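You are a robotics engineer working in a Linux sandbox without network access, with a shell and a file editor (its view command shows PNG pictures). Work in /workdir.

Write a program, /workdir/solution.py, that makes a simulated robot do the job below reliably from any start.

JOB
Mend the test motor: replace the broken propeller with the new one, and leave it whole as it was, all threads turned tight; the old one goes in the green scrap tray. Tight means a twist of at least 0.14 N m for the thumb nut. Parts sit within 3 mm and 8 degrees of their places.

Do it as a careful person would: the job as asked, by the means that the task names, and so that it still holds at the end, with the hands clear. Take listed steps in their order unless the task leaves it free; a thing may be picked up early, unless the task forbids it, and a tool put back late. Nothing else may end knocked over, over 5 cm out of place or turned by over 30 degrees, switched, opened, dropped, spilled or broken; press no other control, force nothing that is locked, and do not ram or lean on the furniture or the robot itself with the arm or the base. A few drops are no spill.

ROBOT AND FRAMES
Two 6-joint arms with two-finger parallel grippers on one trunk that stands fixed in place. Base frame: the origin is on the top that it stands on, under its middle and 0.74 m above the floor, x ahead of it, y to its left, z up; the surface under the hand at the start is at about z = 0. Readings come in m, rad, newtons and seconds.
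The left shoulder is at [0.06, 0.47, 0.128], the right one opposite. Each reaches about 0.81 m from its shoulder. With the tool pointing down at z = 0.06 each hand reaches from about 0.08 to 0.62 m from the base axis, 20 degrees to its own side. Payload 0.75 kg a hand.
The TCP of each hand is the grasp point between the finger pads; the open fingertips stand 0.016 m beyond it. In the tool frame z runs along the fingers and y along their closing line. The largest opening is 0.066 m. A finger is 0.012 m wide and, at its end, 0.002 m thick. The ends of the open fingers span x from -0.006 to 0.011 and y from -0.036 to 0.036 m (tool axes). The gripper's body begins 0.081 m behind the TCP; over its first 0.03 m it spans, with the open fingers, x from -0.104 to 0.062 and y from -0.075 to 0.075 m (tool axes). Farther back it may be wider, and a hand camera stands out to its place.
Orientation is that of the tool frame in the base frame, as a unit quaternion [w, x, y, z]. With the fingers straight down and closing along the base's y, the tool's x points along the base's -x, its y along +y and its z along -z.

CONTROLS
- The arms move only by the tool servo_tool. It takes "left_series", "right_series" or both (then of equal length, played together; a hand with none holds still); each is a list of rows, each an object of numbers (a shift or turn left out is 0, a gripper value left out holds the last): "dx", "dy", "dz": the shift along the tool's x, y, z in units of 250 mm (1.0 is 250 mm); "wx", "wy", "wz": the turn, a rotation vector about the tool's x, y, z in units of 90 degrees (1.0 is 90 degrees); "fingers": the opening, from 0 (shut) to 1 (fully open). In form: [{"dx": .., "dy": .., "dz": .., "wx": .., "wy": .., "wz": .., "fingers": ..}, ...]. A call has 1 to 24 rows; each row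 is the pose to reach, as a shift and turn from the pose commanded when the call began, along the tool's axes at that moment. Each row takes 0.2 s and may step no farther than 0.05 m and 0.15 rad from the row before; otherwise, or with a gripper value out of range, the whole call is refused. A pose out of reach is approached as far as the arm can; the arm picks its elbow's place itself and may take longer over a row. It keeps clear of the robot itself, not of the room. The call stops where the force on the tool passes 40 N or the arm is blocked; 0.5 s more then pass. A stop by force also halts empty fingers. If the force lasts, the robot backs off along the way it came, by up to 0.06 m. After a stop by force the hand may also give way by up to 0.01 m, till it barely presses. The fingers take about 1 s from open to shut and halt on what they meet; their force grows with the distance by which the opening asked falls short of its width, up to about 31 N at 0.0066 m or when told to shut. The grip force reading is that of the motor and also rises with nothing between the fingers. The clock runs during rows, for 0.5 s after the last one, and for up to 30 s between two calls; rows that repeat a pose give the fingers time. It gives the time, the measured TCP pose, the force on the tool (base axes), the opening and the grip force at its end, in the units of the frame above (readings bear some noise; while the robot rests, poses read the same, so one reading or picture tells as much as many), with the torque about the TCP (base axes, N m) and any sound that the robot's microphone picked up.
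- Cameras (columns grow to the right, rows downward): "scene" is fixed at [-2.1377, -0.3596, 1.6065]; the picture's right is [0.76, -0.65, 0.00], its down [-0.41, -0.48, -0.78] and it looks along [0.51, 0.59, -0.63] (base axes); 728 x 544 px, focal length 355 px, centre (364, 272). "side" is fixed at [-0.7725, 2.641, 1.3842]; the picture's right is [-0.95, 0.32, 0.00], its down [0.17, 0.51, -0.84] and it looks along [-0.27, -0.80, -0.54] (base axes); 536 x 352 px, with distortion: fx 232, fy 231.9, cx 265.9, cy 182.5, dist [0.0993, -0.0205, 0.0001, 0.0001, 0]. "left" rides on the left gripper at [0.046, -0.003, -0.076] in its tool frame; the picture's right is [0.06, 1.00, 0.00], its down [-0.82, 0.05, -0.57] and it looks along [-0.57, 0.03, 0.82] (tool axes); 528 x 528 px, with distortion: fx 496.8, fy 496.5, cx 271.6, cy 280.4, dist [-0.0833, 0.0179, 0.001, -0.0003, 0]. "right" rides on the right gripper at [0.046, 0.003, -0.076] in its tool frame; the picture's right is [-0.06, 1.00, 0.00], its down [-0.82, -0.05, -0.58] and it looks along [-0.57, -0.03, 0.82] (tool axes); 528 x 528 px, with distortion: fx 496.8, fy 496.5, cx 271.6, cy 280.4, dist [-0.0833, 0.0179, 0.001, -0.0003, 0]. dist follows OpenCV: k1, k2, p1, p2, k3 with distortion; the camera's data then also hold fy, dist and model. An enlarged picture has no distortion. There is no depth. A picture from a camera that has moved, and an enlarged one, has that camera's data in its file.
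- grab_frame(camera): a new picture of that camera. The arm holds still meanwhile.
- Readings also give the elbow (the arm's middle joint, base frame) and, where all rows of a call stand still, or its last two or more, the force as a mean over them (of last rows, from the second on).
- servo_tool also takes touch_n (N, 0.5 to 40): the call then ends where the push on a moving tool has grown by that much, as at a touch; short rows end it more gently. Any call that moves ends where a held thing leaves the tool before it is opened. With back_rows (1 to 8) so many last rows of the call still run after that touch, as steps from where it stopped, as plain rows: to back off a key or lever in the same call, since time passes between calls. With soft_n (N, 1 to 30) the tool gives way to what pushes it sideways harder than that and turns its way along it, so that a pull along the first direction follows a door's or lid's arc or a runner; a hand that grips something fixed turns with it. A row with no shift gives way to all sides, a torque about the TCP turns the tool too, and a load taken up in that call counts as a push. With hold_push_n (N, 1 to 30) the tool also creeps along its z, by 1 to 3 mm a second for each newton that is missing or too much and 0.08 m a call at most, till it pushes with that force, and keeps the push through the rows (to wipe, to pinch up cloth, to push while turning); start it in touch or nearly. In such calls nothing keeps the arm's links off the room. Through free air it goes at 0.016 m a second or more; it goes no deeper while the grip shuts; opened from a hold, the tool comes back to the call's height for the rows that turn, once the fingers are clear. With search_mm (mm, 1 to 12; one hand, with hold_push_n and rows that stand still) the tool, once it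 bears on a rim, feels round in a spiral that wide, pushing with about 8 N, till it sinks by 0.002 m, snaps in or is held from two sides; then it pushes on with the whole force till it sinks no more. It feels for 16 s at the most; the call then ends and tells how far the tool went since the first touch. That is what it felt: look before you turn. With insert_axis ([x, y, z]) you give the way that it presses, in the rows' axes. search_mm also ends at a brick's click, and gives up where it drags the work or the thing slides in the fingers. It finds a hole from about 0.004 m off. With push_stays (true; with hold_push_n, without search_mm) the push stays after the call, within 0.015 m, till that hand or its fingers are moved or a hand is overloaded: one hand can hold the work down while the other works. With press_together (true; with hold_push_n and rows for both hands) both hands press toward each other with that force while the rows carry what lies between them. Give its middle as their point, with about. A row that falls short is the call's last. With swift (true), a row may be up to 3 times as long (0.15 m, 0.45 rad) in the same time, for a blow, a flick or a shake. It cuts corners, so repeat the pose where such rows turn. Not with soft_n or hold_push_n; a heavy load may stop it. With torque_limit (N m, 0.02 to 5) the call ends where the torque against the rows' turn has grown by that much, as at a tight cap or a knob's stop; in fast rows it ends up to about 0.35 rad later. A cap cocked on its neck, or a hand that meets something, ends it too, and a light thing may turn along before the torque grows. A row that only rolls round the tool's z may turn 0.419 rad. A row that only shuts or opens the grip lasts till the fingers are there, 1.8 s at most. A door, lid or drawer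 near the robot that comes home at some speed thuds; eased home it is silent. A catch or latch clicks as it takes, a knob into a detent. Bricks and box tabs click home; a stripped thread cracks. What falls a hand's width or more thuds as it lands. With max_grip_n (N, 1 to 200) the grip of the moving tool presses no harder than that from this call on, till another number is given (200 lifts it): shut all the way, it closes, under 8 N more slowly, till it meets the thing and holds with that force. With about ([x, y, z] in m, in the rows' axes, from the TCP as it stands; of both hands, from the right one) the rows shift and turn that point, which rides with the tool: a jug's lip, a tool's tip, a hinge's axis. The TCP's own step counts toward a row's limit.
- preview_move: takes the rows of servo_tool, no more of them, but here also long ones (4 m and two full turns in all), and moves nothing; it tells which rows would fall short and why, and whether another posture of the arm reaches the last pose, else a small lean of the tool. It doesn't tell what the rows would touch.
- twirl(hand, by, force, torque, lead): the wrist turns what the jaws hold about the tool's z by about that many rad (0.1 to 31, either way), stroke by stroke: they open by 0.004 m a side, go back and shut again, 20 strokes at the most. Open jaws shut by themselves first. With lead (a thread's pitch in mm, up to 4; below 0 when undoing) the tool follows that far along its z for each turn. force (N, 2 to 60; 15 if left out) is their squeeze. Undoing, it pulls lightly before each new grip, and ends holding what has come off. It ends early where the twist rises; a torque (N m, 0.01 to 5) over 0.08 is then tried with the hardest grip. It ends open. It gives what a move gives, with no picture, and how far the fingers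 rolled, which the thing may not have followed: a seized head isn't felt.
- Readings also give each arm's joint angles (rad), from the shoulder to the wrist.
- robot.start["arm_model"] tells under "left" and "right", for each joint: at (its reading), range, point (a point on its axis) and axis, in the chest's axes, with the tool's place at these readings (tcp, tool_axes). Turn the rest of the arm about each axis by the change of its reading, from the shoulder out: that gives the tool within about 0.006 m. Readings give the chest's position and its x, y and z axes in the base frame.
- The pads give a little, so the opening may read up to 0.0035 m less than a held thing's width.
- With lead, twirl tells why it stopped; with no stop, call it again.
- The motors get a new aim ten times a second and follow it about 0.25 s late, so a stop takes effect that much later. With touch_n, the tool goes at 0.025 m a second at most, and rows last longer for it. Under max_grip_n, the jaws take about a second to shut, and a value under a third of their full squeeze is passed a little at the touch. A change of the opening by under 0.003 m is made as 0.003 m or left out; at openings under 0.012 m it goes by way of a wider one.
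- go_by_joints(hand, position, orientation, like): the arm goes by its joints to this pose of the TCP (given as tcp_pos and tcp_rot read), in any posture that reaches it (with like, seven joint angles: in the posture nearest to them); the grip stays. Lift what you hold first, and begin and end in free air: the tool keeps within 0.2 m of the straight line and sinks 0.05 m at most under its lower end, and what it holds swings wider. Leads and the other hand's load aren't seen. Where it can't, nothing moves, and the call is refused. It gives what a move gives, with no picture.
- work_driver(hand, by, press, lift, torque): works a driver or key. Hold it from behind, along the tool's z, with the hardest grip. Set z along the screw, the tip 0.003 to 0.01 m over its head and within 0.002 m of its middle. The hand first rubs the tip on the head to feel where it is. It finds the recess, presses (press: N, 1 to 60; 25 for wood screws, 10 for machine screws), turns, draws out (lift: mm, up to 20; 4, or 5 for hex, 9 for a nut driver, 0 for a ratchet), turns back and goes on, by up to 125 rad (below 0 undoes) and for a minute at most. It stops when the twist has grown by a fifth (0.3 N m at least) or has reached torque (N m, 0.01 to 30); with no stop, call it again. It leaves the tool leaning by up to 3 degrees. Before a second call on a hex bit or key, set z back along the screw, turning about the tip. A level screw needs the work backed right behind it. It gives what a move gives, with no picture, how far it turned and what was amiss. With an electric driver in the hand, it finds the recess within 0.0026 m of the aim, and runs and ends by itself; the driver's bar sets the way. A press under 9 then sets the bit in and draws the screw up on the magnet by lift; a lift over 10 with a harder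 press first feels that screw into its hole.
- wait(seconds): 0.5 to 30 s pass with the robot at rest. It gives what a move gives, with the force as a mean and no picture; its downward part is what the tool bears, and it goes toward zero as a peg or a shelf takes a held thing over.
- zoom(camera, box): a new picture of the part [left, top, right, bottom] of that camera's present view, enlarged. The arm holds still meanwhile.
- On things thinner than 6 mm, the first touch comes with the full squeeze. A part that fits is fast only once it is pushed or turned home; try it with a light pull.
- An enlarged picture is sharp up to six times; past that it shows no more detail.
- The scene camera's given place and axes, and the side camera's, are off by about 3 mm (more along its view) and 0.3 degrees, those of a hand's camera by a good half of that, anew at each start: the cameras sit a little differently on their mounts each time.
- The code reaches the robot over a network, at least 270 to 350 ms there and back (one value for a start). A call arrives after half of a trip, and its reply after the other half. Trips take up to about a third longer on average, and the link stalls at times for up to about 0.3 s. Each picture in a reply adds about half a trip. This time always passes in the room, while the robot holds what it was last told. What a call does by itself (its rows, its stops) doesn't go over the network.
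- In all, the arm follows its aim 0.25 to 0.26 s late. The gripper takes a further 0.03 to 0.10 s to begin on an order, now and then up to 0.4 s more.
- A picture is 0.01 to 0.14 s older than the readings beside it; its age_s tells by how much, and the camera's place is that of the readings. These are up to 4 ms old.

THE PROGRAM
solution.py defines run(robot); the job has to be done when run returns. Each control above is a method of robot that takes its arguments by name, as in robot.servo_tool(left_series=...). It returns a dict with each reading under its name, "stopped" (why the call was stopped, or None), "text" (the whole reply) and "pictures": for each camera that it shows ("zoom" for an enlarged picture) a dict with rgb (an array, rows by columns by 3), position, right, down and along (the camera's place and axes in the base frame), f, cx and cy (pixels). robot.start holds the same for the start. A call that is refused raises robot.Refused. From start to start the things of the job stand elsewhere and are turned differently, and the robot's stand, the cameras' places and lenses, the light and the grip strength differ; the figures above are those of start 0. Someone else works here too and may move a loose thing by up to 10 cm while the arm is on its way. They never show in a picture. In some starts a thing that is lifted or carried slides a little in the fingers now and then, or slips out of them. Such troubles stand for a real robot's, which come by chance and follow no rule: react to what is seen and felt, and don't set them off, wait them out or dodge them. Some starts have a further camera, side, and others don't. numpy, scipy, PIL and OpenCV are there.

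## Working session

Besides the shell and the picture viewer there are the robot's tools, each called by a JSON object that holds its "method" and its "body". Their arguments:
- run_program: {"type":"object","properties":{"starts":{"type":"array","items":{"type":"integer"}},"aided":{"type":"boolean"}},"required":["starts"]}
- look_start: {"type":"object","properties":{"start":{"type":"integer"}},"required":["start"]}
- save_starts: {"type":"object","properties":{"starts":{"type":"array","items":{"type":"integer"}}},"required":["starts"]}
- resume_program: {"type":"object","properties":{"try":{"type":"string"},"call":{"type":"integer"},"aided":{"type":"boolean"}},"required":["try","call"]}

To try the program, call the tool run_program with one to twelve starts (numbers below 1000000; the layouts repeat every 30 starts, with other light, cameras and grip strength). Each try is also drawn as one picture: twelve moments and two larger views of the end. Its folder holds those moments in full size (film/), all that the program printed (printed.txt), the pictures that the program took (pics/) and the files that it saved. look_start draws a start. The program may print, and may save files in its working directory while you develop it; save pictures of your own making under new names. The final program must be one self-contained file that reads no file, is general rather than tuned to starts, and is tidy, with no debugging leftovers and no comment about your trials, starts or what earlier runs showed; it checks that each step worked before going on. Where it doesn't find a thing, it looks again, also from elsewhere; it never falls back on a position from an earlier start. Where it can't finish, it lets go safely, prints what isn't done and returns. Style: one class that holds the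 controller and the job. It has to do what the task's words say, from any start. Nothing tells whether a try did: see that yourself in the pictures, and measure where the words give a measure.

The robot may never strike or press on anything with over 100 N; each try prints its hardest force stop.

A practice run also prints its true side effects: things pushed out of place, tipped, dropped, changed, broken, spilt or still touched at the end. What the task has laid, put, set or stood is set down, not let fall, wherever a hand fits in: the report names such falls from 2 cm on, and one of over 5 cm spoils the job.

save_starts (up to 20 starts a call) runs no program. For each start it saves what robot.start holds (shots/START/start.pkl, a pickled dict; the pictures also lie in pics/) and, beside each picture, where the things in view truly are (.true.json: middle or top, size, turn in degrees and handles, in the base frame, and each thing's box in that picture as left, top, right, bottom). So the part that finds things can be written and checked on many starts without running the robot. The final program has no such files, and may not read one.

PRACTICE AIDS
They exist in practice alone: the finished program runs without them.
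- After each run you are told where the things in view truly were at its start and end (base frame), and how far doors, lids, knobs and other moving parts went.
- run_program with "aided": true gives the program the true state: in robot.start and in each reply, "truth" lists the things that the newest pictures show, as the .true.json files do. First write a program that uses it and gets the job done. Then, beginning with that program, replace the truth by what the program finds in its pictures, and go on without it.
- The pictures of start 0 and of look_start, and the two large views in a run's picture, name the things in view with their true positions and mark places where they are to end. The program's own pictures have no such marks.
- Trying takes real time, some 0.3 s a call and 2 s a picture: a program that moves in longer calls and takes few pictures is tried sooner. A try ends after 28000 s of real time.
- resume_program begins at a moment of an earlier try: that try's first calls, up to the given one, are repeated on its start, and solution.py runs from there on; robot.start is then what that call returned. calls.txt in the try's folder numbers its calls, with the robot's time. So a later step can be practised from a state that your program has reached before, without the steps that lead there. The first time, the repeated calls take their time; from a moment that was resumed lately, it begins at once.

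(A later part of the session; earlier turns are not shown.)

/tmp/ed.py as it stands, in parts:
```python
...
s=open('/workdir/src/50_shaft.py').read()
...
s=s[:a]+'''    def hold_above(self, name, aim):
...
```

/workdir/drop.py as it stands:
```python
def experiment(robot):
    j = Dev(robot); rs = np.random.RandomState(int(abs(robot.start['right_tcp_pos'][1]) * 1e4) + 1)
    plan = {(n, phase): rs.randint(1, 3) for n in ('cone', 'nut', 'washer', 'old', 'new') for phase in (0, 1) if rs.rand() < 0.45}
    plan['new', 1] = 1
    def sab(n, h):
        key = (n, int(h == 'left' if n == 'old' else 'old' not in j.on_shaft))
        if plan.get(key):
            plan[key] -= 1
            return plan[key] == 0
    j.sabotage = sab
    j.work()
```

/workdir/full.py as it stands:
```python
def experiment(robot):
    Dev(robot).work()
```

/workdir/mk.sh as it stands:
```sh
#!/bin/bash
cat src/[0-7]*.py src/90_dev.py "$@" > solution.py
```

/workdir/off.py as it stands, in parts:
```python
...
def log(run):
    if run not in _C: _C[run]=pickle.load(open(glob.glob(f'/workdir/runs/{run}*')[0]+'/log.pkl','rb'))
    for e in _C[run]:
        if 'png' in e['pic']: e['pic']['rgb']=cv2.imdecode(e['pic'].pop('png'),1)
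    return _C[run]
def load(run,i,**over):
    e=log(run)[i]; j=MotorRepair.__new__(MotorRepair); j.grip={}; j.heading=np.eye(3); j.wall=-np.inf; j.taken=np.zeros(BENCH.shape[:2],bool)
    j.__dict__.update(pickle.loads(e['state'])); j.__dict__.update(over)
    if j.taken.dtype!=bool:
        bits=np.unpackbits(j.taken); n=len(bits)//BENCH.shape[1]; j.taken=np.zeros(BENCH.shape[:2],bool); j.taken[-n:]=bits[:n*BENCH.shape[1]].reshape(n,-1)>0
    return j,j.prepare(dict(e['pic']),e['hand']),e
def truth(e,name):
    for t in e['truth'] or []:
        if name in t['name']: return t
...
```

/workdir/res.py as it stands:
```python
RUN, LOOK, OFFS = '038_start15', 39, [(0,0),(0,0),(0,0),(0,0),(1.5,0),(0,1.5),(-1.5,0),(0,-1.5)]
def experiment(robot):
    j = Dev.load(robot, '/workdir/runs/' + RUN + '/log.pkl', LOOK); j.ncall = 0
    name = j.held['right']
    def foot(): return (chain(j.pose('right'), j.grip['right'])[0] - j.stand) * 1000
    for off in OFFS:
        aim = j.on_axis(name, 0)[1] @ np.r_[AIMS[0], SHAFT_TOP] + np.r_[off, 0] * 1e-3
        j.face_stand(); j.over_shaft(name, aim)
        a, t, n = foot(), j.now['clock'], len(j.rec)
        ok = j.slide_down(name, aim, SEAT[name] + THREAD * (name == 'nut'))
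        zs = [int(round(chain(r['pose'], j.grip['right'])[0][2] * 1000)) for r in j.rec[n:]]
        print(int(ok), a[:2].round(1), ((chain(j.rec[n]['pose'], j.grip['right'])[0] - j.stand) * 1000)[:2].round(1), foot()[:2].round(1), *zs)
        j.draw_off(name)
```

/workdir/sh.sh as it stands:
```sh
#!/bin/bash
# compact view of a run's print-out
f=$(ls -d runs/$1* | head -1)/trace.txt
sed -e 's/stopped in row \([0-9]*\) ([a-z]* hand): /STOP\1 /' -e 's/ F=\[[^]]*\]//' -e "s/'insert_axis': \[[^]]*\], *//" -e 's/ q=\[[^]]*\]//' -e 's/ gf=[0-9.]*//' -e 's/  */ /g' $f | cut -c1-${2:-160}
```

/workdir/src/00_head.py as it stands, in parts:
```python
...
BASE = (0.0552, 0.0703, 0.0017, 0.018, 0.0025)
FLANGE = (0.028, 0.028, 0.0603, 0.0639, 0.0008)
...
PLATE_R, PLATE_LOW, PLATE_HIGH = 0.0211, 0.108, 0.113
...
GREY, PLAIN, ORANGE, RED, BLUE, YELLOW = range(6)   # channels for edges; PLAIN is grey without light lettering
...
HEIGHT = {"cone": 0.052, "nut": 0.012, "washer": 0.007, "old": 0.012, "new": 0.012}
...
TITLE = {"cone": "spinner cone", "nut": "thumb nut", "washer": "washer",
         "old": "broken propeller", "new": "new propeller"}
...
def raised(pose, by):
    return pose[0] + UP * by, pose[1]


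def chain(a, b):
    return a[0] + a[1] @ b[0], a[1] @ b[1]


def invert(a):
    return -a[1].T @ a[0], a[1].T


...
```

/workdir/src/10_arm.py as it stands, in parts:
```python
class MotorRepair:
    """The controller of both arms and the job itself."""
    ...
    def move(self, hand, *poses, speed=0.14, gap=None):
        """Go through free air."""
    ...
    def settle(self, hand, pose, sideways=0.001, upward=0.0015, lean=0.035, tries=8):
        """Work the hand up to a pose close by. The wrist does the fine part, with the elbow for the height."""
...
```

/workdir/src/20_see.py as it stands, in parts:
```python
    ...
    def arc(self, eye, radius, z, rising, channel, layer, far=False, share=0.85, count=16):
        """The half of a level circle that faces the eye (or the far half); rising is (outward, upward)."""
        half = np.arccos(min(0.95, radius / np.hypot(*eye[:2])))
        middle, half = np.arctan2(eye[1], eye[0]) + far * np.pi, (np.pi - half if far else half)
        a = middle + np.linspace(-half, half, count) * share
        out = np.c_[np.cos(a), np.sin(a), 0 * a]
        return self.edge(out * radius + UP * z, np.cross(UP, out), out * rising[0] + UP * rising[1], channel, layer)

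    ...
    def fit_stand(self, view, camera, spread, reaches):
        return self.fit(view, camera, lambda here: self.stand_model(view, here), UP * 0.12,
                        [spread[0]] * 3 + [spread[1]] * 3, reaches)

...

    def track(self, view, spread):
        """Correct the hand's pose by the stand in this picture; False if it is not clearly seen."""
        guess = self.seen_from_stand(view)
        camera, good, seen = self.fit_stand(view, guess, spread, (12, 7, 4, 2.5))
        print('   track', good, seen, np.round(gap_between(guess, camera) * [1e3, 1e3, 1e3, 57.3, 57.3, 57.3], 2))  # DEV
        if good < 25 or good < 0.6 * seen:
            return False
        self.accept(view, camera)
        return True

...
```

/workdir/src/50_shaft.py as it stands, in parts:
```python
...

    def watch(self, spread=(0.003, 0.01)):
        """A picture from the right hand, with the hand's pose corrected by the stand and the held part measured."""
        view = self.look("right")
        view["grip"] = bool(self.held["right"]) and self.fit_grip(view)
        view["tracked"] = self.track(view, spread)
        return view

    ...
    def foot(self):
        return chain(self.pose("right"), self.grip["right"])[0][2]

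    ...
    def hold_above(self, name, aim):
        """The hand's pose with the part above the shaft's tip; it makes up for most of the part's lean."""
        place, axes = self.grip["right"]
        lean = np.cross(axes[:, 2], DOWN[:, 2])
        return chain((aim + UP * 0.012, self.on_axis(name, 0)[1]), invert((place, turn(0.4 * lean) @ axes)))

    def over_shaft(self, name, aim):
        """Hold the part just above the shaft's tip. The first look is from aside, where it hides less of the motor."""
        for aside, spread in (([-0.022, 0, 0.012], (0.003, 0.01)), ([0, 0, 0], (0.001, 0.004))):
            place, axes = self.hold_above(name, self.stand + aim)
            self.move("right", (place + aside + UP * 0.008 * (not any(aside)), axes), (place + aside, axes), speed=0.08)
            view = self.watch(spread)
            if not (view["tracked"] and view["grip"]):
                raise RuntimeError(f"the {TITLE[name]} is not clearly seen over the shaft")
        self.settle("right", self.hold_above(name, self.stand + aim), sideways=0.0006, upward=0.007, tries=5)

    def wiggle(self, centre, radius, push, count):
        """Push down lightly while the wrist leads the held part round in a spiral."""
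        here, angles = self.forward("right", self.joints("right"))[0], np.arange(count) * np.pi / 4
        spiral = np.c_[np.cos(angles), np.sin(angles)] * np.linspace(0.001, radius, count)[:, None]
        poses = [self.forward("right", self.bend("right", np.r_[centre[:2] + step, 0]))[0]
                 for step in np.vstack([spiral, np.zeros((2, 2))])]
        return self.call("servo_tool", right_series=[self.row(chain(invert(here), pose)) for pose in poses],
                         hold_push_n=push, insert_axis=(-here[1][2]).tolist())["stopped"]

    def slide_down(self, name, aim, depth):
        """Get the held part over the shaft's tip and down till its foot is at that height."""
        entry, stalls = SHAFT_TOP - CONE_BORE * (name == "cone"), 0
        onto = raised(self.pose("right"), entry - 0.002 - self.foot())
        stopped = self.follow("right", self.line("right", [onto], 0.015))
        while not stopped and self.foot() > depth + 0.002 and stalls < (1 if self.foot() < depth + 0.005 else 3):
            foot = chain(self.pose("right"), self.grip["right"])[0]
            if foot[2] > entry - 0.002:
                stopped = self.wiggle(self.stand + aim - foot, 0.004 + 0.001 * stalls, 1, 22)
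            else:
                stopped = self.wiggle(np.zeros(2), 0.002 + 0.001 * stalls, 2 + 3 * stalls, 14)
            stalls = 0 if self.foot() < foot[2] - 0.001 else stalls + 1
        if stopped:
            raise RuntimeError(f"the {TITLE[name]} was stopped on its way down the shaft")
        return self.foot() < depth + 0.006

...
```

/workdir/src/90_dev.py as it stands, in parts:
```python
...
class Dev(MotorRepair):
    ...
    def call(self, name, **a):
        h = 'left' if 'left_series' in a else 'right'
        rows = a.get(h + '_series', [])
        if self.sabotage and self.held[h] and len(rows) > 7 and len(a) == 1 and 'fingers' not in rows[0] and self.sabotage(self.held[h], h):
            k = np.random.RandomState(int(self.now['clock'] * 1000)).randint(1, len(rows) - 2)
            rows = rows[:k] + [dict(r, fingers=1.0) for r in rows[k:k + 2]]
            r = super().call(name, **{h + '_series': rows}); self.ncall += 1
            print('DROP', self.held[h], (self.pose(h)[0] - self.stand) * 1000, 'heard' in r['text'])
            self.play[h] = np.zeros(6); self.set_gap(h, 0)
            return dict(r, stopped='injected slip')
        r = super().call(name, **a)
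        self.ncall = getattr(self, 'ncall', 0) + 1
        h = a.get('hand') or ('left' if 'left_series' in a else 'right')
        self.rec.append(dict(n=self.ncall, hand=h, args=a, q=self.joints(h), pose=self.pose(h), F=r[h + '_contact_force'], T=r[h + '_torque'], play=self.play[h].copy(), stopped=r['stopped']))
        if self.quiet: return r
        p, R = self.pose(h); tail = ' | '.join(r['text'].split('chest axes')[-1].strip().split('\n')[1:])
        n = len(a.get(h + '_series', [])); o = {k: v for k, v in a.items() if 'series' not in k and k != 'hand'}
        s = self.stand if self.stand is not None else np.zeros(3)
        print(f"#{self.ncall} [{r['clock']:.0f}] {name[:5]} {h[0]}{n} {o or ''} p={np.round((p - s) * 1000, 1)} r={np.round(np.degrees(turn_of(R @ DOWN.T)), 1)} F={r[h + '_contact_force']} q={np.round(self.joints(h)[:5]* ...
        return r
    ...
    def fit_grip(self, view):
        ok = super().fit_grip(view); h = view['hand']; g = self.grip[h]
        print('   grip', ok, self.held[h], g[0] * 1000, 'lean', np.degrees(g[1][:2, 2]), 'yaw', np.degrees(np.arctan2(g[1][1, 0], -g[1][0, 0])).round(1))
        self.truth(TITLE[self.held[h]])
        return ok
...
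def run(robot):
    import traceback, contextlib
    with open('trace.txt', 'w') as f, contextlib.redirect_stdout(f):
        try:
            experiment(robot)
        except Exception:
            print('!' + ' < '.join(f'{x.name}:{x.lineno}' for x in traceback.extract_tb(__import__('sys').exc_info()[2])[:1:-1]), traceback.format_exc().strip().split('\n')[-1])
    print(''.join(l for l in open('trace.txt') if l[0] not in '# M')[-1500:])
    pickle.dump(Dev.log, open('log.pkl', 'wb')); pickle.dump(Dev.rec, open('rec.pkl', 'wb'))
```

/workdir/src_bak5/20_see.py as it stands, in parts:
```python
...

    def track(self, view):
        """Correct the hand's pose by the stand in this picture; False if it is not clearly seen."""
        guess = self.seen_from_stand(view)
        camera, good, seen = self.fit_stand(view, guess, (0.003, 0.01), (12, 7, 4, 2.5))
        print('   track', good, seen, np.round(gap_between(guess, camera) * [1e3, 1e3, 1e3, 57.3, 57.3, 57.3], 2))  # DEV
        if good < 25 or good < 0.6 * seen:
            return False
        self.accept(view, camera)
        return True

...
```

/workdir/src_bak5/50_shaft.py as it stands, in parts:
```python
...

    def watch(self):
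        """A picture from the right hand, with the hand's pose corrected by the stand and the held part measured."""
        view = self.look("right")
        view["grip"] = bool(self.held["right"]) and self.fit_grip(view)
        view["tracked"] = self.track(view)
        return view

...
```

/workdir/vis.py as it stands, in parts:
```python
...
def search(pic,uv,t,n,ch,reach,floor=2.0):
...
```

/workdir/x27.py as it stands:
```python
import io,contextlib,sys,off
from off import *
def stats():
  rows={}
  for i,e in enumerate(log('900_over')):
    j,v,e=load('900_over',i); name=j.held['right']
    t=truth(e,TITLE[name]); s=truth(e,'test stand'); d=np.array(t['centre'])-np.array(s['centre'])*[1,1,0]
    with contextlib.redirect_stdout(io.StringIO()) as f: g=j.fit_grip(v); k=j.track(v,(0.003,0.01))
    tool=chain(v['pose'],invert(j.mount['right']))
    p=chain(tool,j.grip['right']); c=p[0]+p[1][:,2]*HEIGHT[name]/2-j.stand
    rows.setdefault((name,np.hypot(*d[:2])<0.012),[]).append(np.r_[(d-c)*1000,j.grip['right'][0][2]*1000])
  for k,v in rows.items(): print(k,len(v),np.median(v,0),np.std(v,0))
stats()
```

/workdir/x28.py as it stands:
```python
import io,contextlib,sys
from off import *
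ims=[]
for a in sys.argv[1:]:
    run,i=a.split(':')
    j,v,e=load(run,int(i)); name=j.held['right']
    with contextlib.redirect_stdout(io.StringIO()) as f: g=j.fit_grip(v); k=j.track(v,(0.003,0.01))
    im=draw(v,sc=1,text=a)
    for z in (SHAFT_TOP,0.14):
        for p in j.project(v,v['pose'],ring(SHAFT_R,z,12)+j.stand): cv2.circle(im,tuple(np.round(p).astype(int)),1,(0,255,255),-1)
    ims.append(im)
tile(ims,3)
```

View /workdir/v/a.png

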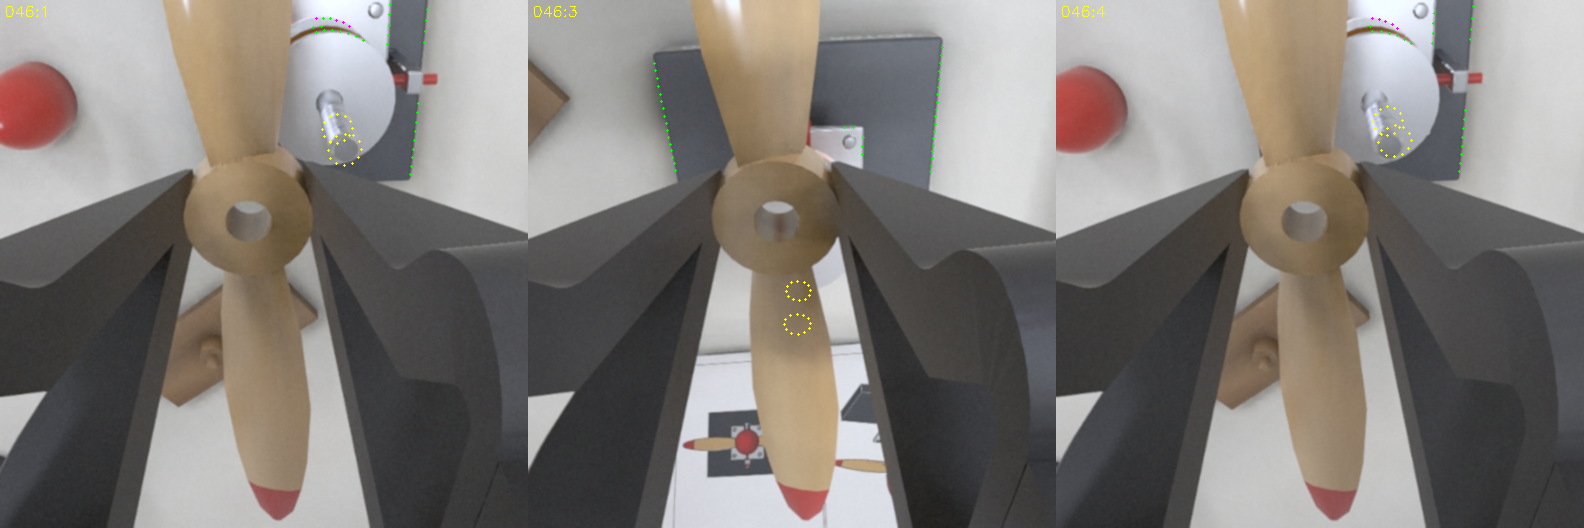

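```bash
cd /workdir && cat > x31.py <<'EOF'
import io,contextlib,sys,off
from off import *
orig=MotorRepair.stand_model
def with_plate(R):
  def model(self,view,camera):
    edges,cover=orig(self,view,camera); eye=camera[0]
    rim=self.arc(eye,R,PLATE_HIGH,(-1,0),GREY,3,far=True,share=0.95,count=40)
    behind=[np.abs(eye+(rim[:,:3]-eye)*(slab[3]-eye[2])/(PLATE_HIGH-eye[2]))[:,:2]-slab[:2] for slab in (BASE,FLANGE)]
    return np.vstack([edges,rim[(behind[0].max(1)<-0.003)&(behind[1].max(1)>0.002)]]),cover
  return model
def stats(spread):
  rows={}
  for i,e in enumerate(log('900_over')):
    t=truth(e,TITLE[pickle.loads(e['state'])['held']['right']]); s=truth(e,'test stand'); d=np.array(t['centre'])-np.array(s['centre'])*[1,1,0]
    if np.hypot(*d[:2])>0.012: continue
    j,v,e=load('900_over',i); name=j.held['right']
    with contextlib.redirect_stdout(io.StringIO()) as f: g=j.fit_grip(v); k=j.track(v,spread)
    w=f.getvalue().split('track')[1].split()
    tool=chain(v['pose'],invert(j.mount['right']))
    p=chain(tool,j.grip['right']); c=p[0]+p[1][:,2]*HEIGHT[name]/2-j.stand
    rows.setdefault(name,[]).append(np.r_[(d-c)*1000,int(w[0]),int(w[1])])
  for k,v in rows.items(): print('  ',k,len(v),np.mean(v,0),np.std(v,0)[:3])
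for R in (None,0.021,0.0213):
  MotorRepair.stand_model=with_plate(R) if R else orig
  for sp in ((0.003,0.01),(0.0015,0.005)): print(R,sp); stats(sp)
EOF
python3 x31.py
```

```text
None (0.003, 0.01)
   new 12 [ 0.49 -0.79 -1.13 34.5  34.5 ] [0.33 0.86 0.45]
   washer 12 [ 0.42 -1.13 -1.09 42.33 44.  ] [0.36 0.7  0.29]
   nut 8 [ 0.34 -0.38 -1.24 46.25 54.38] [0.7  0.18 0.3 ]
   cone 8 [ 0.44 -0.23 -1.3  48.75 56.88] [0.89 0.73 0.19]
None (0.0015, 0.005)
   new 12 [ 0.53 -0.73 -1.18 35.   35.  ] [0.39 0.8  0.36]
   washer 12 [ 0.41 -1.05 -1.1  42.58 44.25] [0.37 0.65 0.29]
   nut 8 [ 0.38 -0.35 -1.17 48.75 57.  ] [0.5  0.17 0.26]
   cone 8 [ 0.66 -0.21 -1.26 50.88 59.  ] [0.69 0.75 0.17]
0.021 (0.003, 0.01)
   new 12 [ 0.49 -0.79 -1.13 34.5  34.58] [0.33 0.86 0.45]
   washer 12 [ 0.4  -1.11 -1.08 42.67 44.33] [0.38 0.7  0.31]
   nut 8 [ 0.34 -0.38 -1.24 46.25 54.38] [0.7  0.18 0.3 ]
   cone 8 [ 0.44 -0.23 -1.3  48.75 56.88] [0.89 0.73 0.19]
0.021 (0.0015, 0.005)
   new 12 [ 0.53 -0.73 -1.18 35.   35.  ] [0.39 0.8  0.36]
   washer 12 [ 0.39 -1.03 -1.09 42.92 44.5 ] [0.38 0.65 0.3 ]
   nut 8 [ 0.38 -0.35 -1.17 48.75 57.  ] [0.5  0.17 0.26]
   cone 8 [ 0.66 -0.21 -1.26 50.88 59.  ] [0.69 0.75 0.17]
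0.0213 (0.003, 0.01)
   new 12 [ 0.49 -0.79 -1.13 34.5  34.58] [0.33 0.86 0.45]
   washer 12 [ 0.36 -1.05 -1.08 43.17 44.83] [0.42 0.72 0.3 ]
   nut 8 [ 0.34 -0.38 -1.24 46.25 54.38] [0.7  0.18 0.3 ]
   cone 8 [ 0.44 -0.23 -1.3  48.75 56.88] [0.89 0.73 0.19]
0.0213 (0.0015, 0.005)
   new 12 [ 0.53 -0.73 -1.18 35.   35.  ] [0.39 0.8  0.36]
   washer 12 [ 0.35 -0.99 -1.08 43.42 45.08] [0.43 0.68 0.3 ]
   nut 8 [ 0.38 -0.35 -1.17 48.75 57.  ] [0.5  0.17 0.26]
   cone 8 [ 0.66 -0.21 -1.26 50.88 59.  ] [0.69 0.75 0.17]
```

```bash
cd /workdir && cat > /tmp/ed.py <<'EOF'
import sys,re; sys.path.insert(0,'/workdir'); from sub import sub
s=open('/workdir/src/50_shaft.py').read()
a=s.index('    def over_shaft'); b=s.index('    def wiggle')
s=s[:a]+'''    def over_shaft(self, name, aim):
        """Hold the part just above the shaft's tip, coming from above as on the way down."""
        goal = self.hold_above(name, self.stand + aim)
        self.move("right", (goal[0] + [-0.015, 0, 0.018], goal[1]), raised(goal, 0.008), goal, speed=0.08)
        view = self.watch()
        if not (view["tracked"] and view["grip"]):
            raise RuntimeError(f"the {TITLE[name]} is not clearly seen over the shaft")
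        self.settle("right", self.hold_above(name, self.stand + aim), sideways=0.0006, upward=0.007, tries=5)

'''+s[b:]
open('/workdir/src/50_shaft.py','w').write(s)
sub('50_shaft.py','def watch(self, spread=(0.003, 0.01)):','def watch(self):')
sub('50_shaft.py','self.track(view, spread)','self.track(view)')
sub('20_see.py','def track(self, view, spread):','def track(self, view):')
sub('20_see.py','self.fit_stand(view, guess, spread, (12','self.fit_stand(view, guess, (0.003, 0.01), (12')
EOF
python3 /tmp/ed.py; sed -i 's/j.track(v,(0.003,0.01))/j.track(v)/' x27.py x28.py; ./mk.sh res.py
```

```text
(no output)
```

{"method": "resume_program", "body": {"try": "038_start15", "call": 155, "aided": true}}

```text
start 15: the program ran to its end; ended at 602 s after 101 calls; force stops 0; side effects: ms prop is still touched; picture: runs/047_start15/film.png
truly, at the start (base frame, m): drive plate middle [0.39, -0.04, 0.111], turned -90.0 degrees; new propeller middle [0.321, -0.23, 0.03], turned 38.0 degrees; spinner cone middle [0.39, -0.04, 0.154], turned -90.0 degrees; broken propeller middle [0.39, -0.033, 0.119], turned -90.0 degrees; scrap top [0.35, 0.19, 0.004], turned -90.0 degrees; green scrap tray middle [0.35, 0.19, 0.018], turned -90.0 degrees; motor test stand middle [0.39, -0.04, 0.079], turned -90.0 degrees; peg block middle [0.321, -0.23, 0.016], turned 38.0 degrees; receiver pack middle [0.32, 0.36, 0.015], turned -86.0 degrees; leaflet middle [0.631, 0.068, 0.133], turned -86.0 degrees; radio receiver middle [0.44, 0.36, 0.01], turned -93.0 degrees
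truly, at the end (base frame, m): drive plate middle [0.39, -0.04, 0.111], turned -90.0 degrees; new propeller middle [0.388, -0.043, 0.17], turned -90.0 degrees; spinner cone middle [0.242, -0.059, 0.026], turned -90.0 degrees; broken propeller middle [0.344, 0.192, 0.01], turned 0.0 degrees; scrap top [0.35, 0.19, 0.004], turned -90.0 degrees; motor test stand middle [0.39, -0.04, 0.079], turned -90.0 degrees; peg block middle [0.321, -0.231, 0.016], turned 38.0 degrees; receiver pack middle [0.32, 0.36, 0.015], turned -86.0 degrees; leaflet middle [0.631, 0.068, 0.133], turned -86.0 degrees; green scrap tray middle [0.35, 0.19, 0.018], turned -90.0 degrees; clamp bar middle [0.26, 0.49, 0.022], turned -90.0 degrees; radio receiver middle [0.44, 0.36, 0.01], turned -93.0 degrees; small parts board middle [0.26, 0.573, 0.012], turned -90.0 degrees; radio bay middle [0.42, 0.57, 0.041], turned -90.0 degrees
1 [-0.6  0.3] [-0.5  0.5] [-0.8  2.6] 158 154 130 114
0 [-0.3  1.4] [0.8 2.9] [0.  0.9] 158 158 158 158
1 [0.2 0.1] [0.2 0.7] [-0.7  2.1] 158 148 116 115 115
1 [-0.4  1. ] [-0.3  1.4] [-1.4  1.4] 157 141 114
1 [2.3 0.2] [3.9 2.4] [-0.   2.3] 159 160 159 157 131 114
1 [0.6 4.2] [0.2 3.6] [-0.9  1.4] 158 141 114
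1 [-0.2  2.5] [-0.5  2.2] [-1.1  1.8] 150 125 114
1 [1.2 0.9] [0.8 0.7] [-1.5  3.6] 158 158 158 147 129 114
```

```bash
cd /workdir && grep -v "fit_part\|TRUTH" runs/047_start15/trace.txt | sed -e "s/, 'insert_axis': \[[^]]*\]//" -e 's/  */ /g' -e 's/ Tz.*//' -e 's/ F=\[[^]]*\]//' | awk '/look/{n++} n==10||n==12||n==16' | cut -c1-130 | head -60
```

```text
#47 look 9
 grip True new [ 1.58 -0.36 17.82] lean [-0.76 -0.38] yaw 0.0
 track 36 38 [ 1.58 1.25 0.22 0.3 0.11 -0.02]
#48 [456] servo r2 p=[ 1. -2.9 188.1] r=[ -0.9 0.6 -90.3] q=[ 908 739 569 24 1809]
#49 [458] servo r2 p=[ 2.8 -0.8 195. ] r=[ 0.4 0.8 -89.8] q=[ 908 743 538 24 1815]
#50 [459] servo r2 p=[ -0.2 -0. 181. ] r=[ -1.1 -0.1 -89.8] q=[ 918 745 582 12 1794]
#51 [460] servo r2 p=[ 0.7 -0. 180.9] r=[ -1.1 -0.5 -90.1] q=[ 918 749 574 7 1798]
#52 [462] servo r2 p=[ 2.6 -1. 180.5] r=[ -0.9 -1.2 -90. ] q=[ 919 750 574 -5 1796]
#53 [463] servo r3 p=[ 4.2 1.1 176.5] r=[ -0.5 -1.1 -89.8] q=[ 919 752 584 -5 1777]
#54 [469] servo r24 {'hold_push_n': 1} p=[ 2.1 -3.3 177.9] r=[ -0.9 -0.9 -89.9] q=[ 915 726 627 0 1766]
#55 [474] servo r24 {'hold_push_n': 1} p=[ 2.1 -0.1 177.2] r=[ -0.1 -0.3 -89.8] q=[ 916 723 635 7 1747]
#56 [480] servo r24 {'hold_push_n': 1} p=[ -0. 1.5 174.5] r=[ 0.1 -0.2 -89.5] q=[ 920 715 658 9 1729]
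#57 [486] servo r24 {'hold_push_n': 1} p=[ -0.4 0.5 149.3] r=[ -1.3 -1.1 -89. ] q=[ 924 714 745 -2 1667]
#58 [490] servo r16 {'hold_push_n': 2} p=[ 0.3 1. 132. ] r=[ -0.4 -0.8 -89. ] q=[ 922 694 838 0 1578]
1 [2.3 0.2] [3.9 2.4] [-0. 2.3] 159 160 159 157 131 114
#59 [493] servo r10 p=[ 1.5 0.8 186.5] r=[ -1. -1. -89.2] q=[ 921 774 508 -2 1839]
#60 [498] servo r17 p=[-47.3 -0.8 195.1] r=[-0.5 0.1 -1.1] q=[ 992 570 845 9 1697]
#63 look 11
 grip True new [ 1.36 -0.39 17.83] lean [-0.53 -0.27] yaw 0.1
 track 38 38 [ 0.7 -0.39 0.24 0.61 0. -0.04]
#64 [505] servo r2 p=[ 0.7 -0.2 186.8] r=[ -0.1 1.6 -90.3] q=[ 907 740 570 37 1795]
#65 [506] servo r2 p=[ 0.5 -0.1 187. ] r=[ -0.3 1.7 -90.1] q=[ 907 744 563 38 1801]
#66 [507] servo r2 p=[ -0.4 1.2 187.5] r=[ 0. 2.3 -90.2] q=[ 907 738 571 47 1791]
#67 [509] servo r2 p=[ 0.2 2.3 191.4] r=[ 0. -0.4 -90.3] q=[ 922 772 494 5 1841]
#68 [510] servo r2 p=[ 0.9 2.9 187.4] r=[ -0. -0.5 -89.7] q=[ 922 771 510 3 1827]
#69 [512] servo r5 p=[ 0.5 2.3 176.1] r=[ 0.2 -0.5 -89.6] q=[ 922 734 617 3 1753]
#70 [518] servo r24 {'hold_push_n': 1} p=[ -0.4 0. 158.8] r=[ -0.6 -0.6 -89.5] q=[ 921 713 715 3 1689]
#71 [522] servo r16 {'hold_push_n': 2} p=[ -0.5 0.4 132.1] r=[ -0.8 -0.8 -89.4] q=[ 923 703 822 0 1595]
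1 [0.6 4.2] [0.2 3.6] [-0.9 1.4] 158 141 114
#72 [525] servo r10 p=[ -0.8 0.3 186.8] r=[ -0.3 -0.7 -89.6] q=[ 923 747 557 0 1808]
#73 [529] servo r17 p=[-50.1 -1.4 197.4] r=[-0.6 0.2 -0.4] q=[ 996 572 833 9 1712]
#89 look 15
 grip True new [ 1.19 -0.41 17.85] lean [-0.54 -0.14] yaw 0.1
 track 36 36 [ 0.41 2.82 0.02 0.38 -0.03 0.03]
#90 [566] servo r2 p=[ 0.8 -2.8 185.8] r=[ -0.7 -0.2 -90.1] q=[ 911 722 607 10 1786]
#91 [567] servo r2 p=[ 0.5 -3. 185.9] r=[ -0.5 -0.2 -90.1] q=[ 911 716 617 10 1780]
#92 [569] servo r2 p=[ -0.2 -1.1 186.3] r=[ -0.4 0.4 -90.1] q=[ 911 719 611 19 1779]
#93 [570] servo r2 p=[ -0.6 -3.2 190.1] r=[ -0.6 0. -90.1] q=[ 911 718 600 14 1795]
#94 [571] servo r2 p=[ 1.5 -0.4 186.3] r=[ 0.4 0.2 -90.1] q=[ 911 715 619 14 1764]
#95 [573] servo r5 p=[ 1.1 -0.7 175.9] r=[ 0.6 0.2 -90.1] q=[ 912 690 699 14 1705]
#96 [579] servo r24 {'hold_push_n': 1} p=[ -3.1 -3.2 175.8] r=[ 0.2 -0.2 -90.2] q=[ 917 670 736 9 1696]
#97 [585] servo r24 {'hold_push_n': 1} p=[ 2.1 -1.7 175.9] r=[ 1.7 -0.4 -90.4] q=[ 913 668 739 2 1671]
#98 [590] servo r24 {'hold_push_n': 1} p=[ -0.9 2. 164.8] r=[ 1.6 0.2 -90. ] q=[ 918 667 778 12 1634]
#99 [594] servo r16 {'hold_push_n': 2} p=[ -1. 2. 147.1] r=[ 1.4 -0. -89.9] q=[ 920 661 847 9 1574]
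#100 [599] servo r16 {'hold_push_n': 2} p=[ -1.4 2. 132. ] r=[ 1.7 0.2 -90. ] q=[ 919 654 911 12 1514]
1 [1.2 0.9] [0.8 0.7] [-1.5 3.6] 158 158 158 147 129 114
#101 [602] servo r10 p=[ -2.3 -0.3 182.9] r=[ 0.2 -0.3 -89.9] q=[ 920 697 663 7 1741]
```

```bash
cd /workdir && cat > x32.py <<'EOF'
import pickle,numpy as np,sys
np.set_printoptions(precision=1,suppress=True,linewidth=200)
for r in pickle.load(open('runs/047_start15/rec.pkl','rb')):
    if r['n'] in (46,48,49,50,51,52,90,91,92,93,94):
        l=r['args']['right_series'][-1]
        print(r['n'],'goal-q0',(r['goal']-r['q0'])*1e3,'dplay',(r['play1']-r['play0'])*1e3,'got',(r['q']-r['q0'])*1e3,'row',np.array([l[k] for k in('dx','dy','dz')])*250,np.array([l[k] for k in('wx','wy','wz')])*1571)
EOF
python3 x32.py
```

```text
46 goal-q0 [ -87.5  185.6 -308.2   18.2  108.9 1490.2] dplay [-9.   0.   0.  -1.6  0.   0. ] got [ -86.1  184.7 -308.3   21.   109.6 1495. ] row [-57.4  -4.5   7. ] [ -13.8   16.2 1581.7]
48 goal-q0 [ 0.   0.   0.  -4.9  8.4 -4.1] dplay [ 0.   0.   0.  -1.4  4.   0. ] got [ -1.7 -17.6  31.   -4.   -2.4  -0.8] row [-2.7 -0.7 -0. ] [  3.3 -13.4  -2.6]
49 goal-q0 [ 0.   0.   0.   2.  -8.7 -4.3] dplay [ 0.  0.  0.  3. -4.  0.] got [ -0.3   4.  -31.1   0.    6.1  -9.2] row [ 2.6  0.9 -0. ] [-4.5 12.8 -5.5]
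50 goal-q0 [  6.2   5.3  18.3 -13.8  -6.6   5.7] dplay [ 9. 18.  0. -3.  0. 10.] got [  9.7   2.3  44.2 -12.  -20.4   6.6] row [ 2.7 -3.7 18.2] [ 10.7 -37.1   5.2]
51 goal-q0 [ 0.   0.   0.  -9.  -2.6  0.2] dplay [0. 0. 0. 0. 0. 0.] got [ 0.5  4.4 -7.9 -5.   3.5  3.5] row [-0.7  1.7 -0. ] [-8.4 -3.6  2.2]
52 goal-q0 [ 0.   0.   0.  -6.1 -0.4 -2.4] dplay [  0.   0.   0.   0.   0. -10.] got [  0.4   0.5   0.5 -12.   -2.   -4.6] row [-0.7  1.  -0. ] [ -4.9  -3.5 -11.1]
90 goal-q0 [  2.7  -9.8  17.9 -18.    3.5  -4.2] dplay [ 9.   0.   0.  -2.1  4.   0. ] got [  1.2  -8.4  23.1 -18.    2.3  -6.8] row [-1.8 -4.6  0.1] [ -4.5 -24.4 -11.5]
91 goal-q0 [ 0.   0.   0.   3.3 -1.5  1.6] dplay [ 0.  0.  0.  3. -4. 10.] got [ 0.2 -5.7 10.1 -0.  -6.4  0.2] row [ 1.6 -0.2 -0. ] [ 1.2  8.1 10.3]
92 goal-q0 [ 0.   0.   0.   2.8 -2.9  1.5] dplay [0. 0. 0. 0. 0. 0.] got [-0.1  2.9 -6.4  9.  -0.4  2. ] row [ 0.8 -0.1 -0. ] [0.3 4.  1. ]
93 goal-q0 [ 0.   0.   0.  -4.1  1.4 -0. ] dplay [ 0.  0.  0. -3.  4.  0.] got [  0.2  -1.6 -10.2  -5.   15.9   0.2] row [-1.7  0.4 -0. ] [-1.9 -8.6  1.5]
94 goal-q0 [ 0.   0.   0.  -0.5 -6.3 -0.2] dplay [ 0.  0.  0.  0. -4.  0.] got [ -0.1  -3.1  18.7  -0.  -30.6  -0.1] row [ 1.5  1.4 -0. ] [-7.   7.6 -0.1]
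```

```bash
cd /workdir && cat > /tmp/ed.py <<'EOF'
import sys,re; sys.path.insert(0,'/workdir'); from sub import sub
sub('50_shaft.py','sideways=0.0006, upward=0.007, tries=5','sideways=0.001, upward=0.008, tries=6')
sub('50_shaft.py','(1 if self.foot() < depth + 0.005 else 3)','(1 if self.foot() < depth + 0.005 else 4)')
sub('50_shaft.py','0.004 + 0.001 * stalls, 1, 22','0.004 + 0.0007 * stalls, 1, 22')
sub('50_shaft.py','0.002 + 0.001 * stalls, 2 + 3 * stalls, 14','0.002 + 0.0007 * stalls, 2 + 2 * stalls, 14')
sub('90_dev.py',"if 'series' not in k and k != 'hand'","if 'series' not in k and k not in ('hand', 'insert_axis')")
sub('90_dev.py',"[-1500:]","[-700:]")
EOF
python3 /tmp/ed.py; ./mk.sh full.py
```

```text
(no output)
```

{"method": "run_program", "body": {"starts": [23,24], "aided": true}}

```text
start 23: the program ran to its end; ended at 620 s after 286 calls; force stops 0; side effects: none; picture: runs/048_start23/film.png
truly, at the start (base frame, m): drive plate middle [0.39, -0.04, 0.111], turned -90.0 degrees; new propeller middle [0.25, -0.231, 0.03], turned 5.0 degrees; spinner cone middle [0.39, -0.04, 0.154], turned -90.0 degrees; broken propeller middle [0.39, -0.033, 0.119], turned -90.0 degrees; scrap top [0.35, 0.19, 0.004], turned -90.0 degrees; peg block middle [0.25, -0.231, 0.016], turned 5.0 degrees; motor test stand middle [0.39, -0.04, 0.079], turned -90.0 degrees; green scrap tray middle [0.35, 0.19, 0.018], turned -90.0 degrees; leaflet middle [0.616, -0.099, 0.133], turned -89.0 degrees; receiver pack middle [0.32, 0.36, 0.015], turned -86.0 degrees; radio receiver middle [0.44, 0.36, 0.01], turned -93.0 degrees
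truly, at the end (base frame, m): new propeller middle [0.39, -0.04, 0.119], turned -91.0 degrees; spinner cone middle [0.39, -0.04, 0.154], turned -86.0 degrees; broken propeller middle [0.342, 0.189, 0.01], turned 0.0 degrees; scrap top [0.35, 0.19, 0.004], turned -90.0 degrees; peg block middle [0.25, -0.231, 0.016], turned 5.0 degrees; receiver pack middle [0.32, 0.36, 0.015], turned -86.0 degrees; clamp bar middle [0.26, 0.49, 0.022], turned -90.0 degrees; green scrap tray middle [0.35, 0.19, 0.018], turned -90.0 degrees; motor test stand middle [0.39, -0.04, 0.079], turned -90.0 degrees; radio receiver middle [0.44, 0.36, 0.01], turned -93.0 degrees; small parts board middle [0.26, 0.573, 0.012], turned -90.0 degrees; leaflet middle [0.616, -0.099, 0.133], turned -89.0 degrees; radio bay middle [0.42, 0.57, 0.041], turned -90.0 degrees
The motor is mended.

start 24: the program ran to its end; ended at 574 s after 260 calls; force stops 0; side effects: none; picture: runs/048_start24/film.png
truly, at the start (base frame, m): drive plate middle [0.39, -0.04, 0.111], turned -90.0 degrees; new propeller middle [0.387, -0.264, 0.03], turned -3.0 degrees; spinner cone middle [0.39, -0.04, 0.154], turned -90.0 degrees; broken propeller middle [0.39, -0.033, 0.119], turned -90.0 degrees; scrap top [0.35, 0.19, 0.004], turned -90.0 degrees; peg block middle [0.387, -0.264, 0.016], turned -3.0 degrees; green scrap tray middle [0.35, 0.19, 0.018], turned -90.0 degrees; motor test stand middle [0.39, -0.04, 0.079], turned -90.0 degrees; receiver pack middle [0.32, 0.36, 0.015], turned -86.0 degrees; leaflet middle [0.614, 0.051, 0.133], turned -87.0 degrees; radio receiver middle [0.44, 0.36, 0.01], turned -93.0 degrees
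truly, at the end (base frame, m): new propeller middle [0.391, -0.041, 0.119], turned -91.0 degrees; spinner cone middle [0.391, -0.041, 0.154], turned -75.0 degrees; broken propeller middle [0.348, 0.196, 0.01], turned -1.0 degrees; scrap top [0.35, 0.19, 0.004], turned -90.0 degrees; peg block middle [0.387, -0.264, 0.016], turned -3.0 degrees; receiver pack middle [0.32, 0.36, 0.015], turned -86.0 degrees; clamp bar middle [0.26, 0.49, 0.022], turned -90.0 degrees; motor test stand middle [0.391, -0.041, 0.079], turned -91.0 degrees; green scrap tray middle [0.35, 0.19, 0.018], turned -90.0 degrees; radio receiver middle [0.44, 0.36, 0.01], turned -93.0 degrees; small parts board middle [0.26, 0.572, 0.012], turned -90.0 degrees; radio bay middle [0.42, 0.57, 0.041], turned -90.0 degrees
The motor is mended.
```

```bash
cd /workdir; cat > x25.py <<'EOF'
# every threading attempt: heights of the foot after each call
import re,glob,sys
for r in sorted(glob.glob('runs/04[89]*')+glob.glob('runs/0[5-9]*')):
    if len(sys.argv)>1 and not any(a in r for a in sys.argv[1:]): continue
    L=open(r+'/trace.txt').read().split('\n'); out=[]
    for i,l in enumerate(L):
        m=re.match(r'\s+grip True (\w+) \[(.*?)\]',l)
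        if not m: continue
        gz=float(m[2].split()[2]); seq=[]
        for k in L[i+1:]:
            if 'look' in k or 'Trouble' in k: break
            g=re.search(r'servo r(\d+) .*p=\[\s*(\S+)\s+(\S+)\s+(\S+?)\s*\]',k)
            if g: seq.append(('hold_push' in k,float(g[2]),float(g[3]),float(g[4])-gz))
        if not seq or abs(seq[0][1])>10 or abs(seq[0][2])>10 or not any(s[3]<162 for s in seq): continue
        k=next((n for n,s in enumerate(seq) if s[0]),len(seq))
        out.append(f'{m[1]}:'+','.join(f'{s[3]:.0f}' for n,s in enumerate(seq) if s[0] or n==k-1))
    print(r[5:],' '.join(out))
EOF
python3 x25.py; ./sh.sh 048_start24 130 | grep -v "fit_part\|track" | tail -32; cp solution.py good_dev1.py
```

```text
048_start23 new:158,148,120,115 washer:160 washer:158,144,127 nut:158,141 cone:131,131
048_start24 new:158,149,131,115 washer:158,142,126 nut:157,141 cone:137,130
#239 [532] servo r4 p=[-153.3 -21.4 46.3] r=[-0.2 -1. -0.6] Tz=0.03 gap=39.6 j7=1.201 
#240 [536] servo r14 p=[-48.6 -1.5 201.8] r=[0.5 0.3 0.2] Tz=-0.03 gap=39.6 j7=0.991 
#241 look 66
 grip True cone [ 2.8 -0.28 22.09] lean [-1.79 0. ] yaw -0.0
 TRUTH spinner cone [0.341, -0.042, 0.202] yaw -76.0 tilt 3 [0.175, 0.229]
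#242 [539] servo r6 p=[ -0. 1.9 184.6] r=[-0.5 -0.9 0.1] Tz=-0.03 gap=39.6 j7=0.922 
#243 look 67
 grip True cone [ 2.7 -0.25 21.98] lean [-1.24 -0.11] yaw -0.0
 TRUTH spinner cone [0.39, -0.039, 0.186] yaw -76.0 tilt 2 [0.16, 0.213]
#244 [541] servo r2 p=[ 0. 0.2 184. ] r=[-1.3 -0.6 0. ] Tz=-0.02 gap=39.6 j7=0.916 
#245 [543] servo r2 p=[ 2. -0.1 186.1] r=[-1. -1.3 0.1] Tz=-0.08 gap=39.6 j7=0.913 
#246 [546] servo r10 p=[ 3.2 0.8 159.3] r=[-0.8 -1.5 -0.1] Tz=0.08 gap=39.6 j7=0.918 
#247 [551] servo r24 {'hold_push_n': 1} p=[ 1.9 -0.3 152.1] r=[-0.5 -1.3 -0.2] Tz=-0.03 gap=39.6 j7=0.92 
#248 [553] servo r2 p=[ 2.2 -0.5 151.6] r=[-0.6 -1.2 -0.1] Tz=0.07 gap=62.5 j7=0.918 
#249 [555] servo r4 p=[ 2.7 0.8 189. ] r=[-0.1 -0.3 0.5] Tz=-0.08 gap=62.5 j7=0.904 
#250 look 68
#251 [557] servo r2 p=[ 2.6 1.2 187.4] r=[-0.5 -0.6 0.7] Tz=-0.01 gap=26.6 j7=0.904 
#252 [562] servo r24 {'touch_n': 24} p=[ 3.5 -0.2 179.9] r=[ 2. -2.5 1.1] Tz=-0.01 gap=29.6 j7=0.897 heard: snap | STOP18 the forc
#253 [563] servo r2 p=[ 3.3 -0.8 180.1] r=[ 1.8 -2.3 1.1] Tz=-0.01 gap=65.9 j7=0.897 
#254 look 69
 TRUTH spinner cone [0.391, -0.041, 0.154] yaw -75.0 tilt 0 [0.129, 0.18]
#255 [565] servo r3 p=[ 3.7 0.7 203.3] r=[ 0.7 -0.7 1.3] Tz=-0.08 gap=65.9 j7=0.892 
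#256 [567] servo r4 p=[-50.6 -0.4 197.8] r=[-0.5 0. 0.2] Tz=0.07 gap=65.9 j7=0.993 
#257 look 70
 ON SHAFT cone (array([ 0.07, 0. , 128.99]), array([-0.04, -0.05, 0. ]))
 TRUTH new propeller [0.391, -0.041, 0.119] yaw -91.0 tilt 0 [0.113, 0.125]
 TRUTH spinner cone [0.391, -0.041, 0.154] yaw -75.0 tilt 0 [0.129, 0.18]
 TRUTH motor test stand [0.391, -0.041, 0.079] yaw -91.0 tilt 0 [0.0, 0.157]
The motor is mended.
#258 [569] servo r2 p=[-51.1 -2.2 223.6] r=[ 0.4 0. -0. ] Tz=0.09 gap=65.9 j7=0.997 
#259 [570] servo l2 p=[-172.8 367.6 271.6] r=[-0.6 -0.5 0.2] Tz=-0.02 gap=47.0 j7=0.77 
#260 [573] servo r11 p=[-106.7 -209.4 248.7] r=[ 0.4 -0.4 -0.1] Tz=-0.02 gap=65.9 j7=0.784 
```

```bash
cd /workdir && ./sh.sh 048_start23 150 | grep -v "fit_part" > /tmp/t.txt; n=$(grep -n "PICK right washer" /tmp/t.txt | head -1 | cut -d: -f1); sed -n "$((n+8)),+34p" /tmp/t.txt
```

```text
#180 [371] servo r2 {'max_grip_n': 200} p=[-136.3 -78.7 20.8] r=[ -0.1 1. -59.6] Tz=-0.05 gap=24.8 j7=2.072 
#181 [373] servo r4 p=[-137. -80.2 48.5] r=[ -0.4 1. -59.7] Tz=-0.04 gap=24.8 j7=2.072 
#182 [377] servo r17 p=[-49.2 0.4 203.5] r=[ 0.1 0.1 -0.6] Tz=-0.06 gap=24.8 j7=0.972 
#183 look 47
 grip True washer [ 2.28 -0.3 18.63] lean [0.64 0.29] yaw 0.0
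 TRUTH prop washer [0.338, -0.04, 0.185] yaw -121.0 tilt 1 [0.181, 0.189]
 track 50 52 [-2.24 0.41 -1.07 -0.05 -0.67 0.01]
#184 [380] servo r6 p=[ 1.8 2.6 179.1] r=[-0.3 0.7 0.8] Tz=-0.02 gap=24.8 j7=0.867 
#185 look 48
 grip True washer [ 2.3 -0.39 18.64] lean [-0.17 1.44] yaw -0.0
 TRUTH prop washer [0.39, -0.038, 0.162] yaw -119.0 tilt 1 [0.158, 0.166]
 track 66 70 [ 3.29 0.97 0.72 -0.02 0.97 -0.82]
#186 [382] servo r2 p=[ 3. -0.9 187.6] r=[ 0.7 0.1 -0.4] Tz=-0.04 gap=24.8 j7=0.869 
#187 [383] servo r2 p=[ 1.7 -0.7 188.5] r=[ 1.1 -0. 0.1] Tz=-0.01 gap=24.8 j7=0.864 
#188 [385] servo r5 p=[ 1.5 0.1 176.4] r=[ 1.5 -0.2 0.1] Tz=-0.02 gap=24.8 j7=0.864 
#189 [390] servo r24 {'hold_push_n': 1} p=[ 2.7 -0.2 162.9] r=[ 1.7 -0. -0.2] Tz=-0.04 gap=24.8 j7=0.866 
#190 [395] servo r16 {'hold_push_n': 2} p=[ 2.7 0. 145.2] r=[ 2. -0.5 -0.4] Tz=-0.02 gap=24.8 j7=0.871 
#191 [396] servo r2 p=[ 0.6 -0.6 142.4] r=[ 1.7 -0. -0.3] Tz=-0.01 gap=46.8 j7=0.871 
#192 [398] servo r6 p=[ 0.9 -0.5 209.8] r=[ 0.5 -0.6 -0.7] Tz=0.0 gap=46.8 j7=0.878 
#193 [400] servo r3 p=[-51.8 1. 197.1] r=[-0.2 0.2 0.3] Tz=0.03 gap=65.7 j7=0.948 
#194 look 49
 track 116 119 [-0.46 -1.38 0.54 0.09 -0.17 0.81]
 ON SHAFT washer (array([ 0.49, -0.02, 124.45]), array([ 0. , 0.02, -0. ]))
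 TRUTH new propeller [0.39, -0.04, 0.119] yaw -91.0 tilt 0 [0.113, 0.125]
 TRUTH prop washer [0.39, -0.04, 0.129] yaw -119.0 tilt 0 [0.125, 0.132]
 TRUTH spinner cone [0.233, -0.061, 0.026] yaw -89.0 tilt 0 [0.0, 0.052]
 TRUTH motor test stand [0.39, -0.04, 0.079] yaw -90.0 tilt 0 [0.0, 0.157]
#195 [404] servo r12 p=[-239.3 -71.9 201.4] r=[ 0.4 10.2 -0.2] Tz=-0.03 gap=65.7 j7=1.199 
#196 look 50
 step 0.004
 find_part nut 43 72 way 0 14 -52
 PICK right nut (0, 0, 0) 0.0
#197 [408] servo r10 p=[-213.6 -72.8 57.3] r=[-0.1 0.4 -0.3] Tz=0.04 gap=47.7 j7=1.236 
#198 look 51
 step 0.02
```

```bash
cd /workdir && sed -i 's/return chain((aim + UP \* 0.012, /return chain((aim + UP * 0.014, /' src/50_shaft.py && ./mk.sh drop.py
```

```text
(no output)
```

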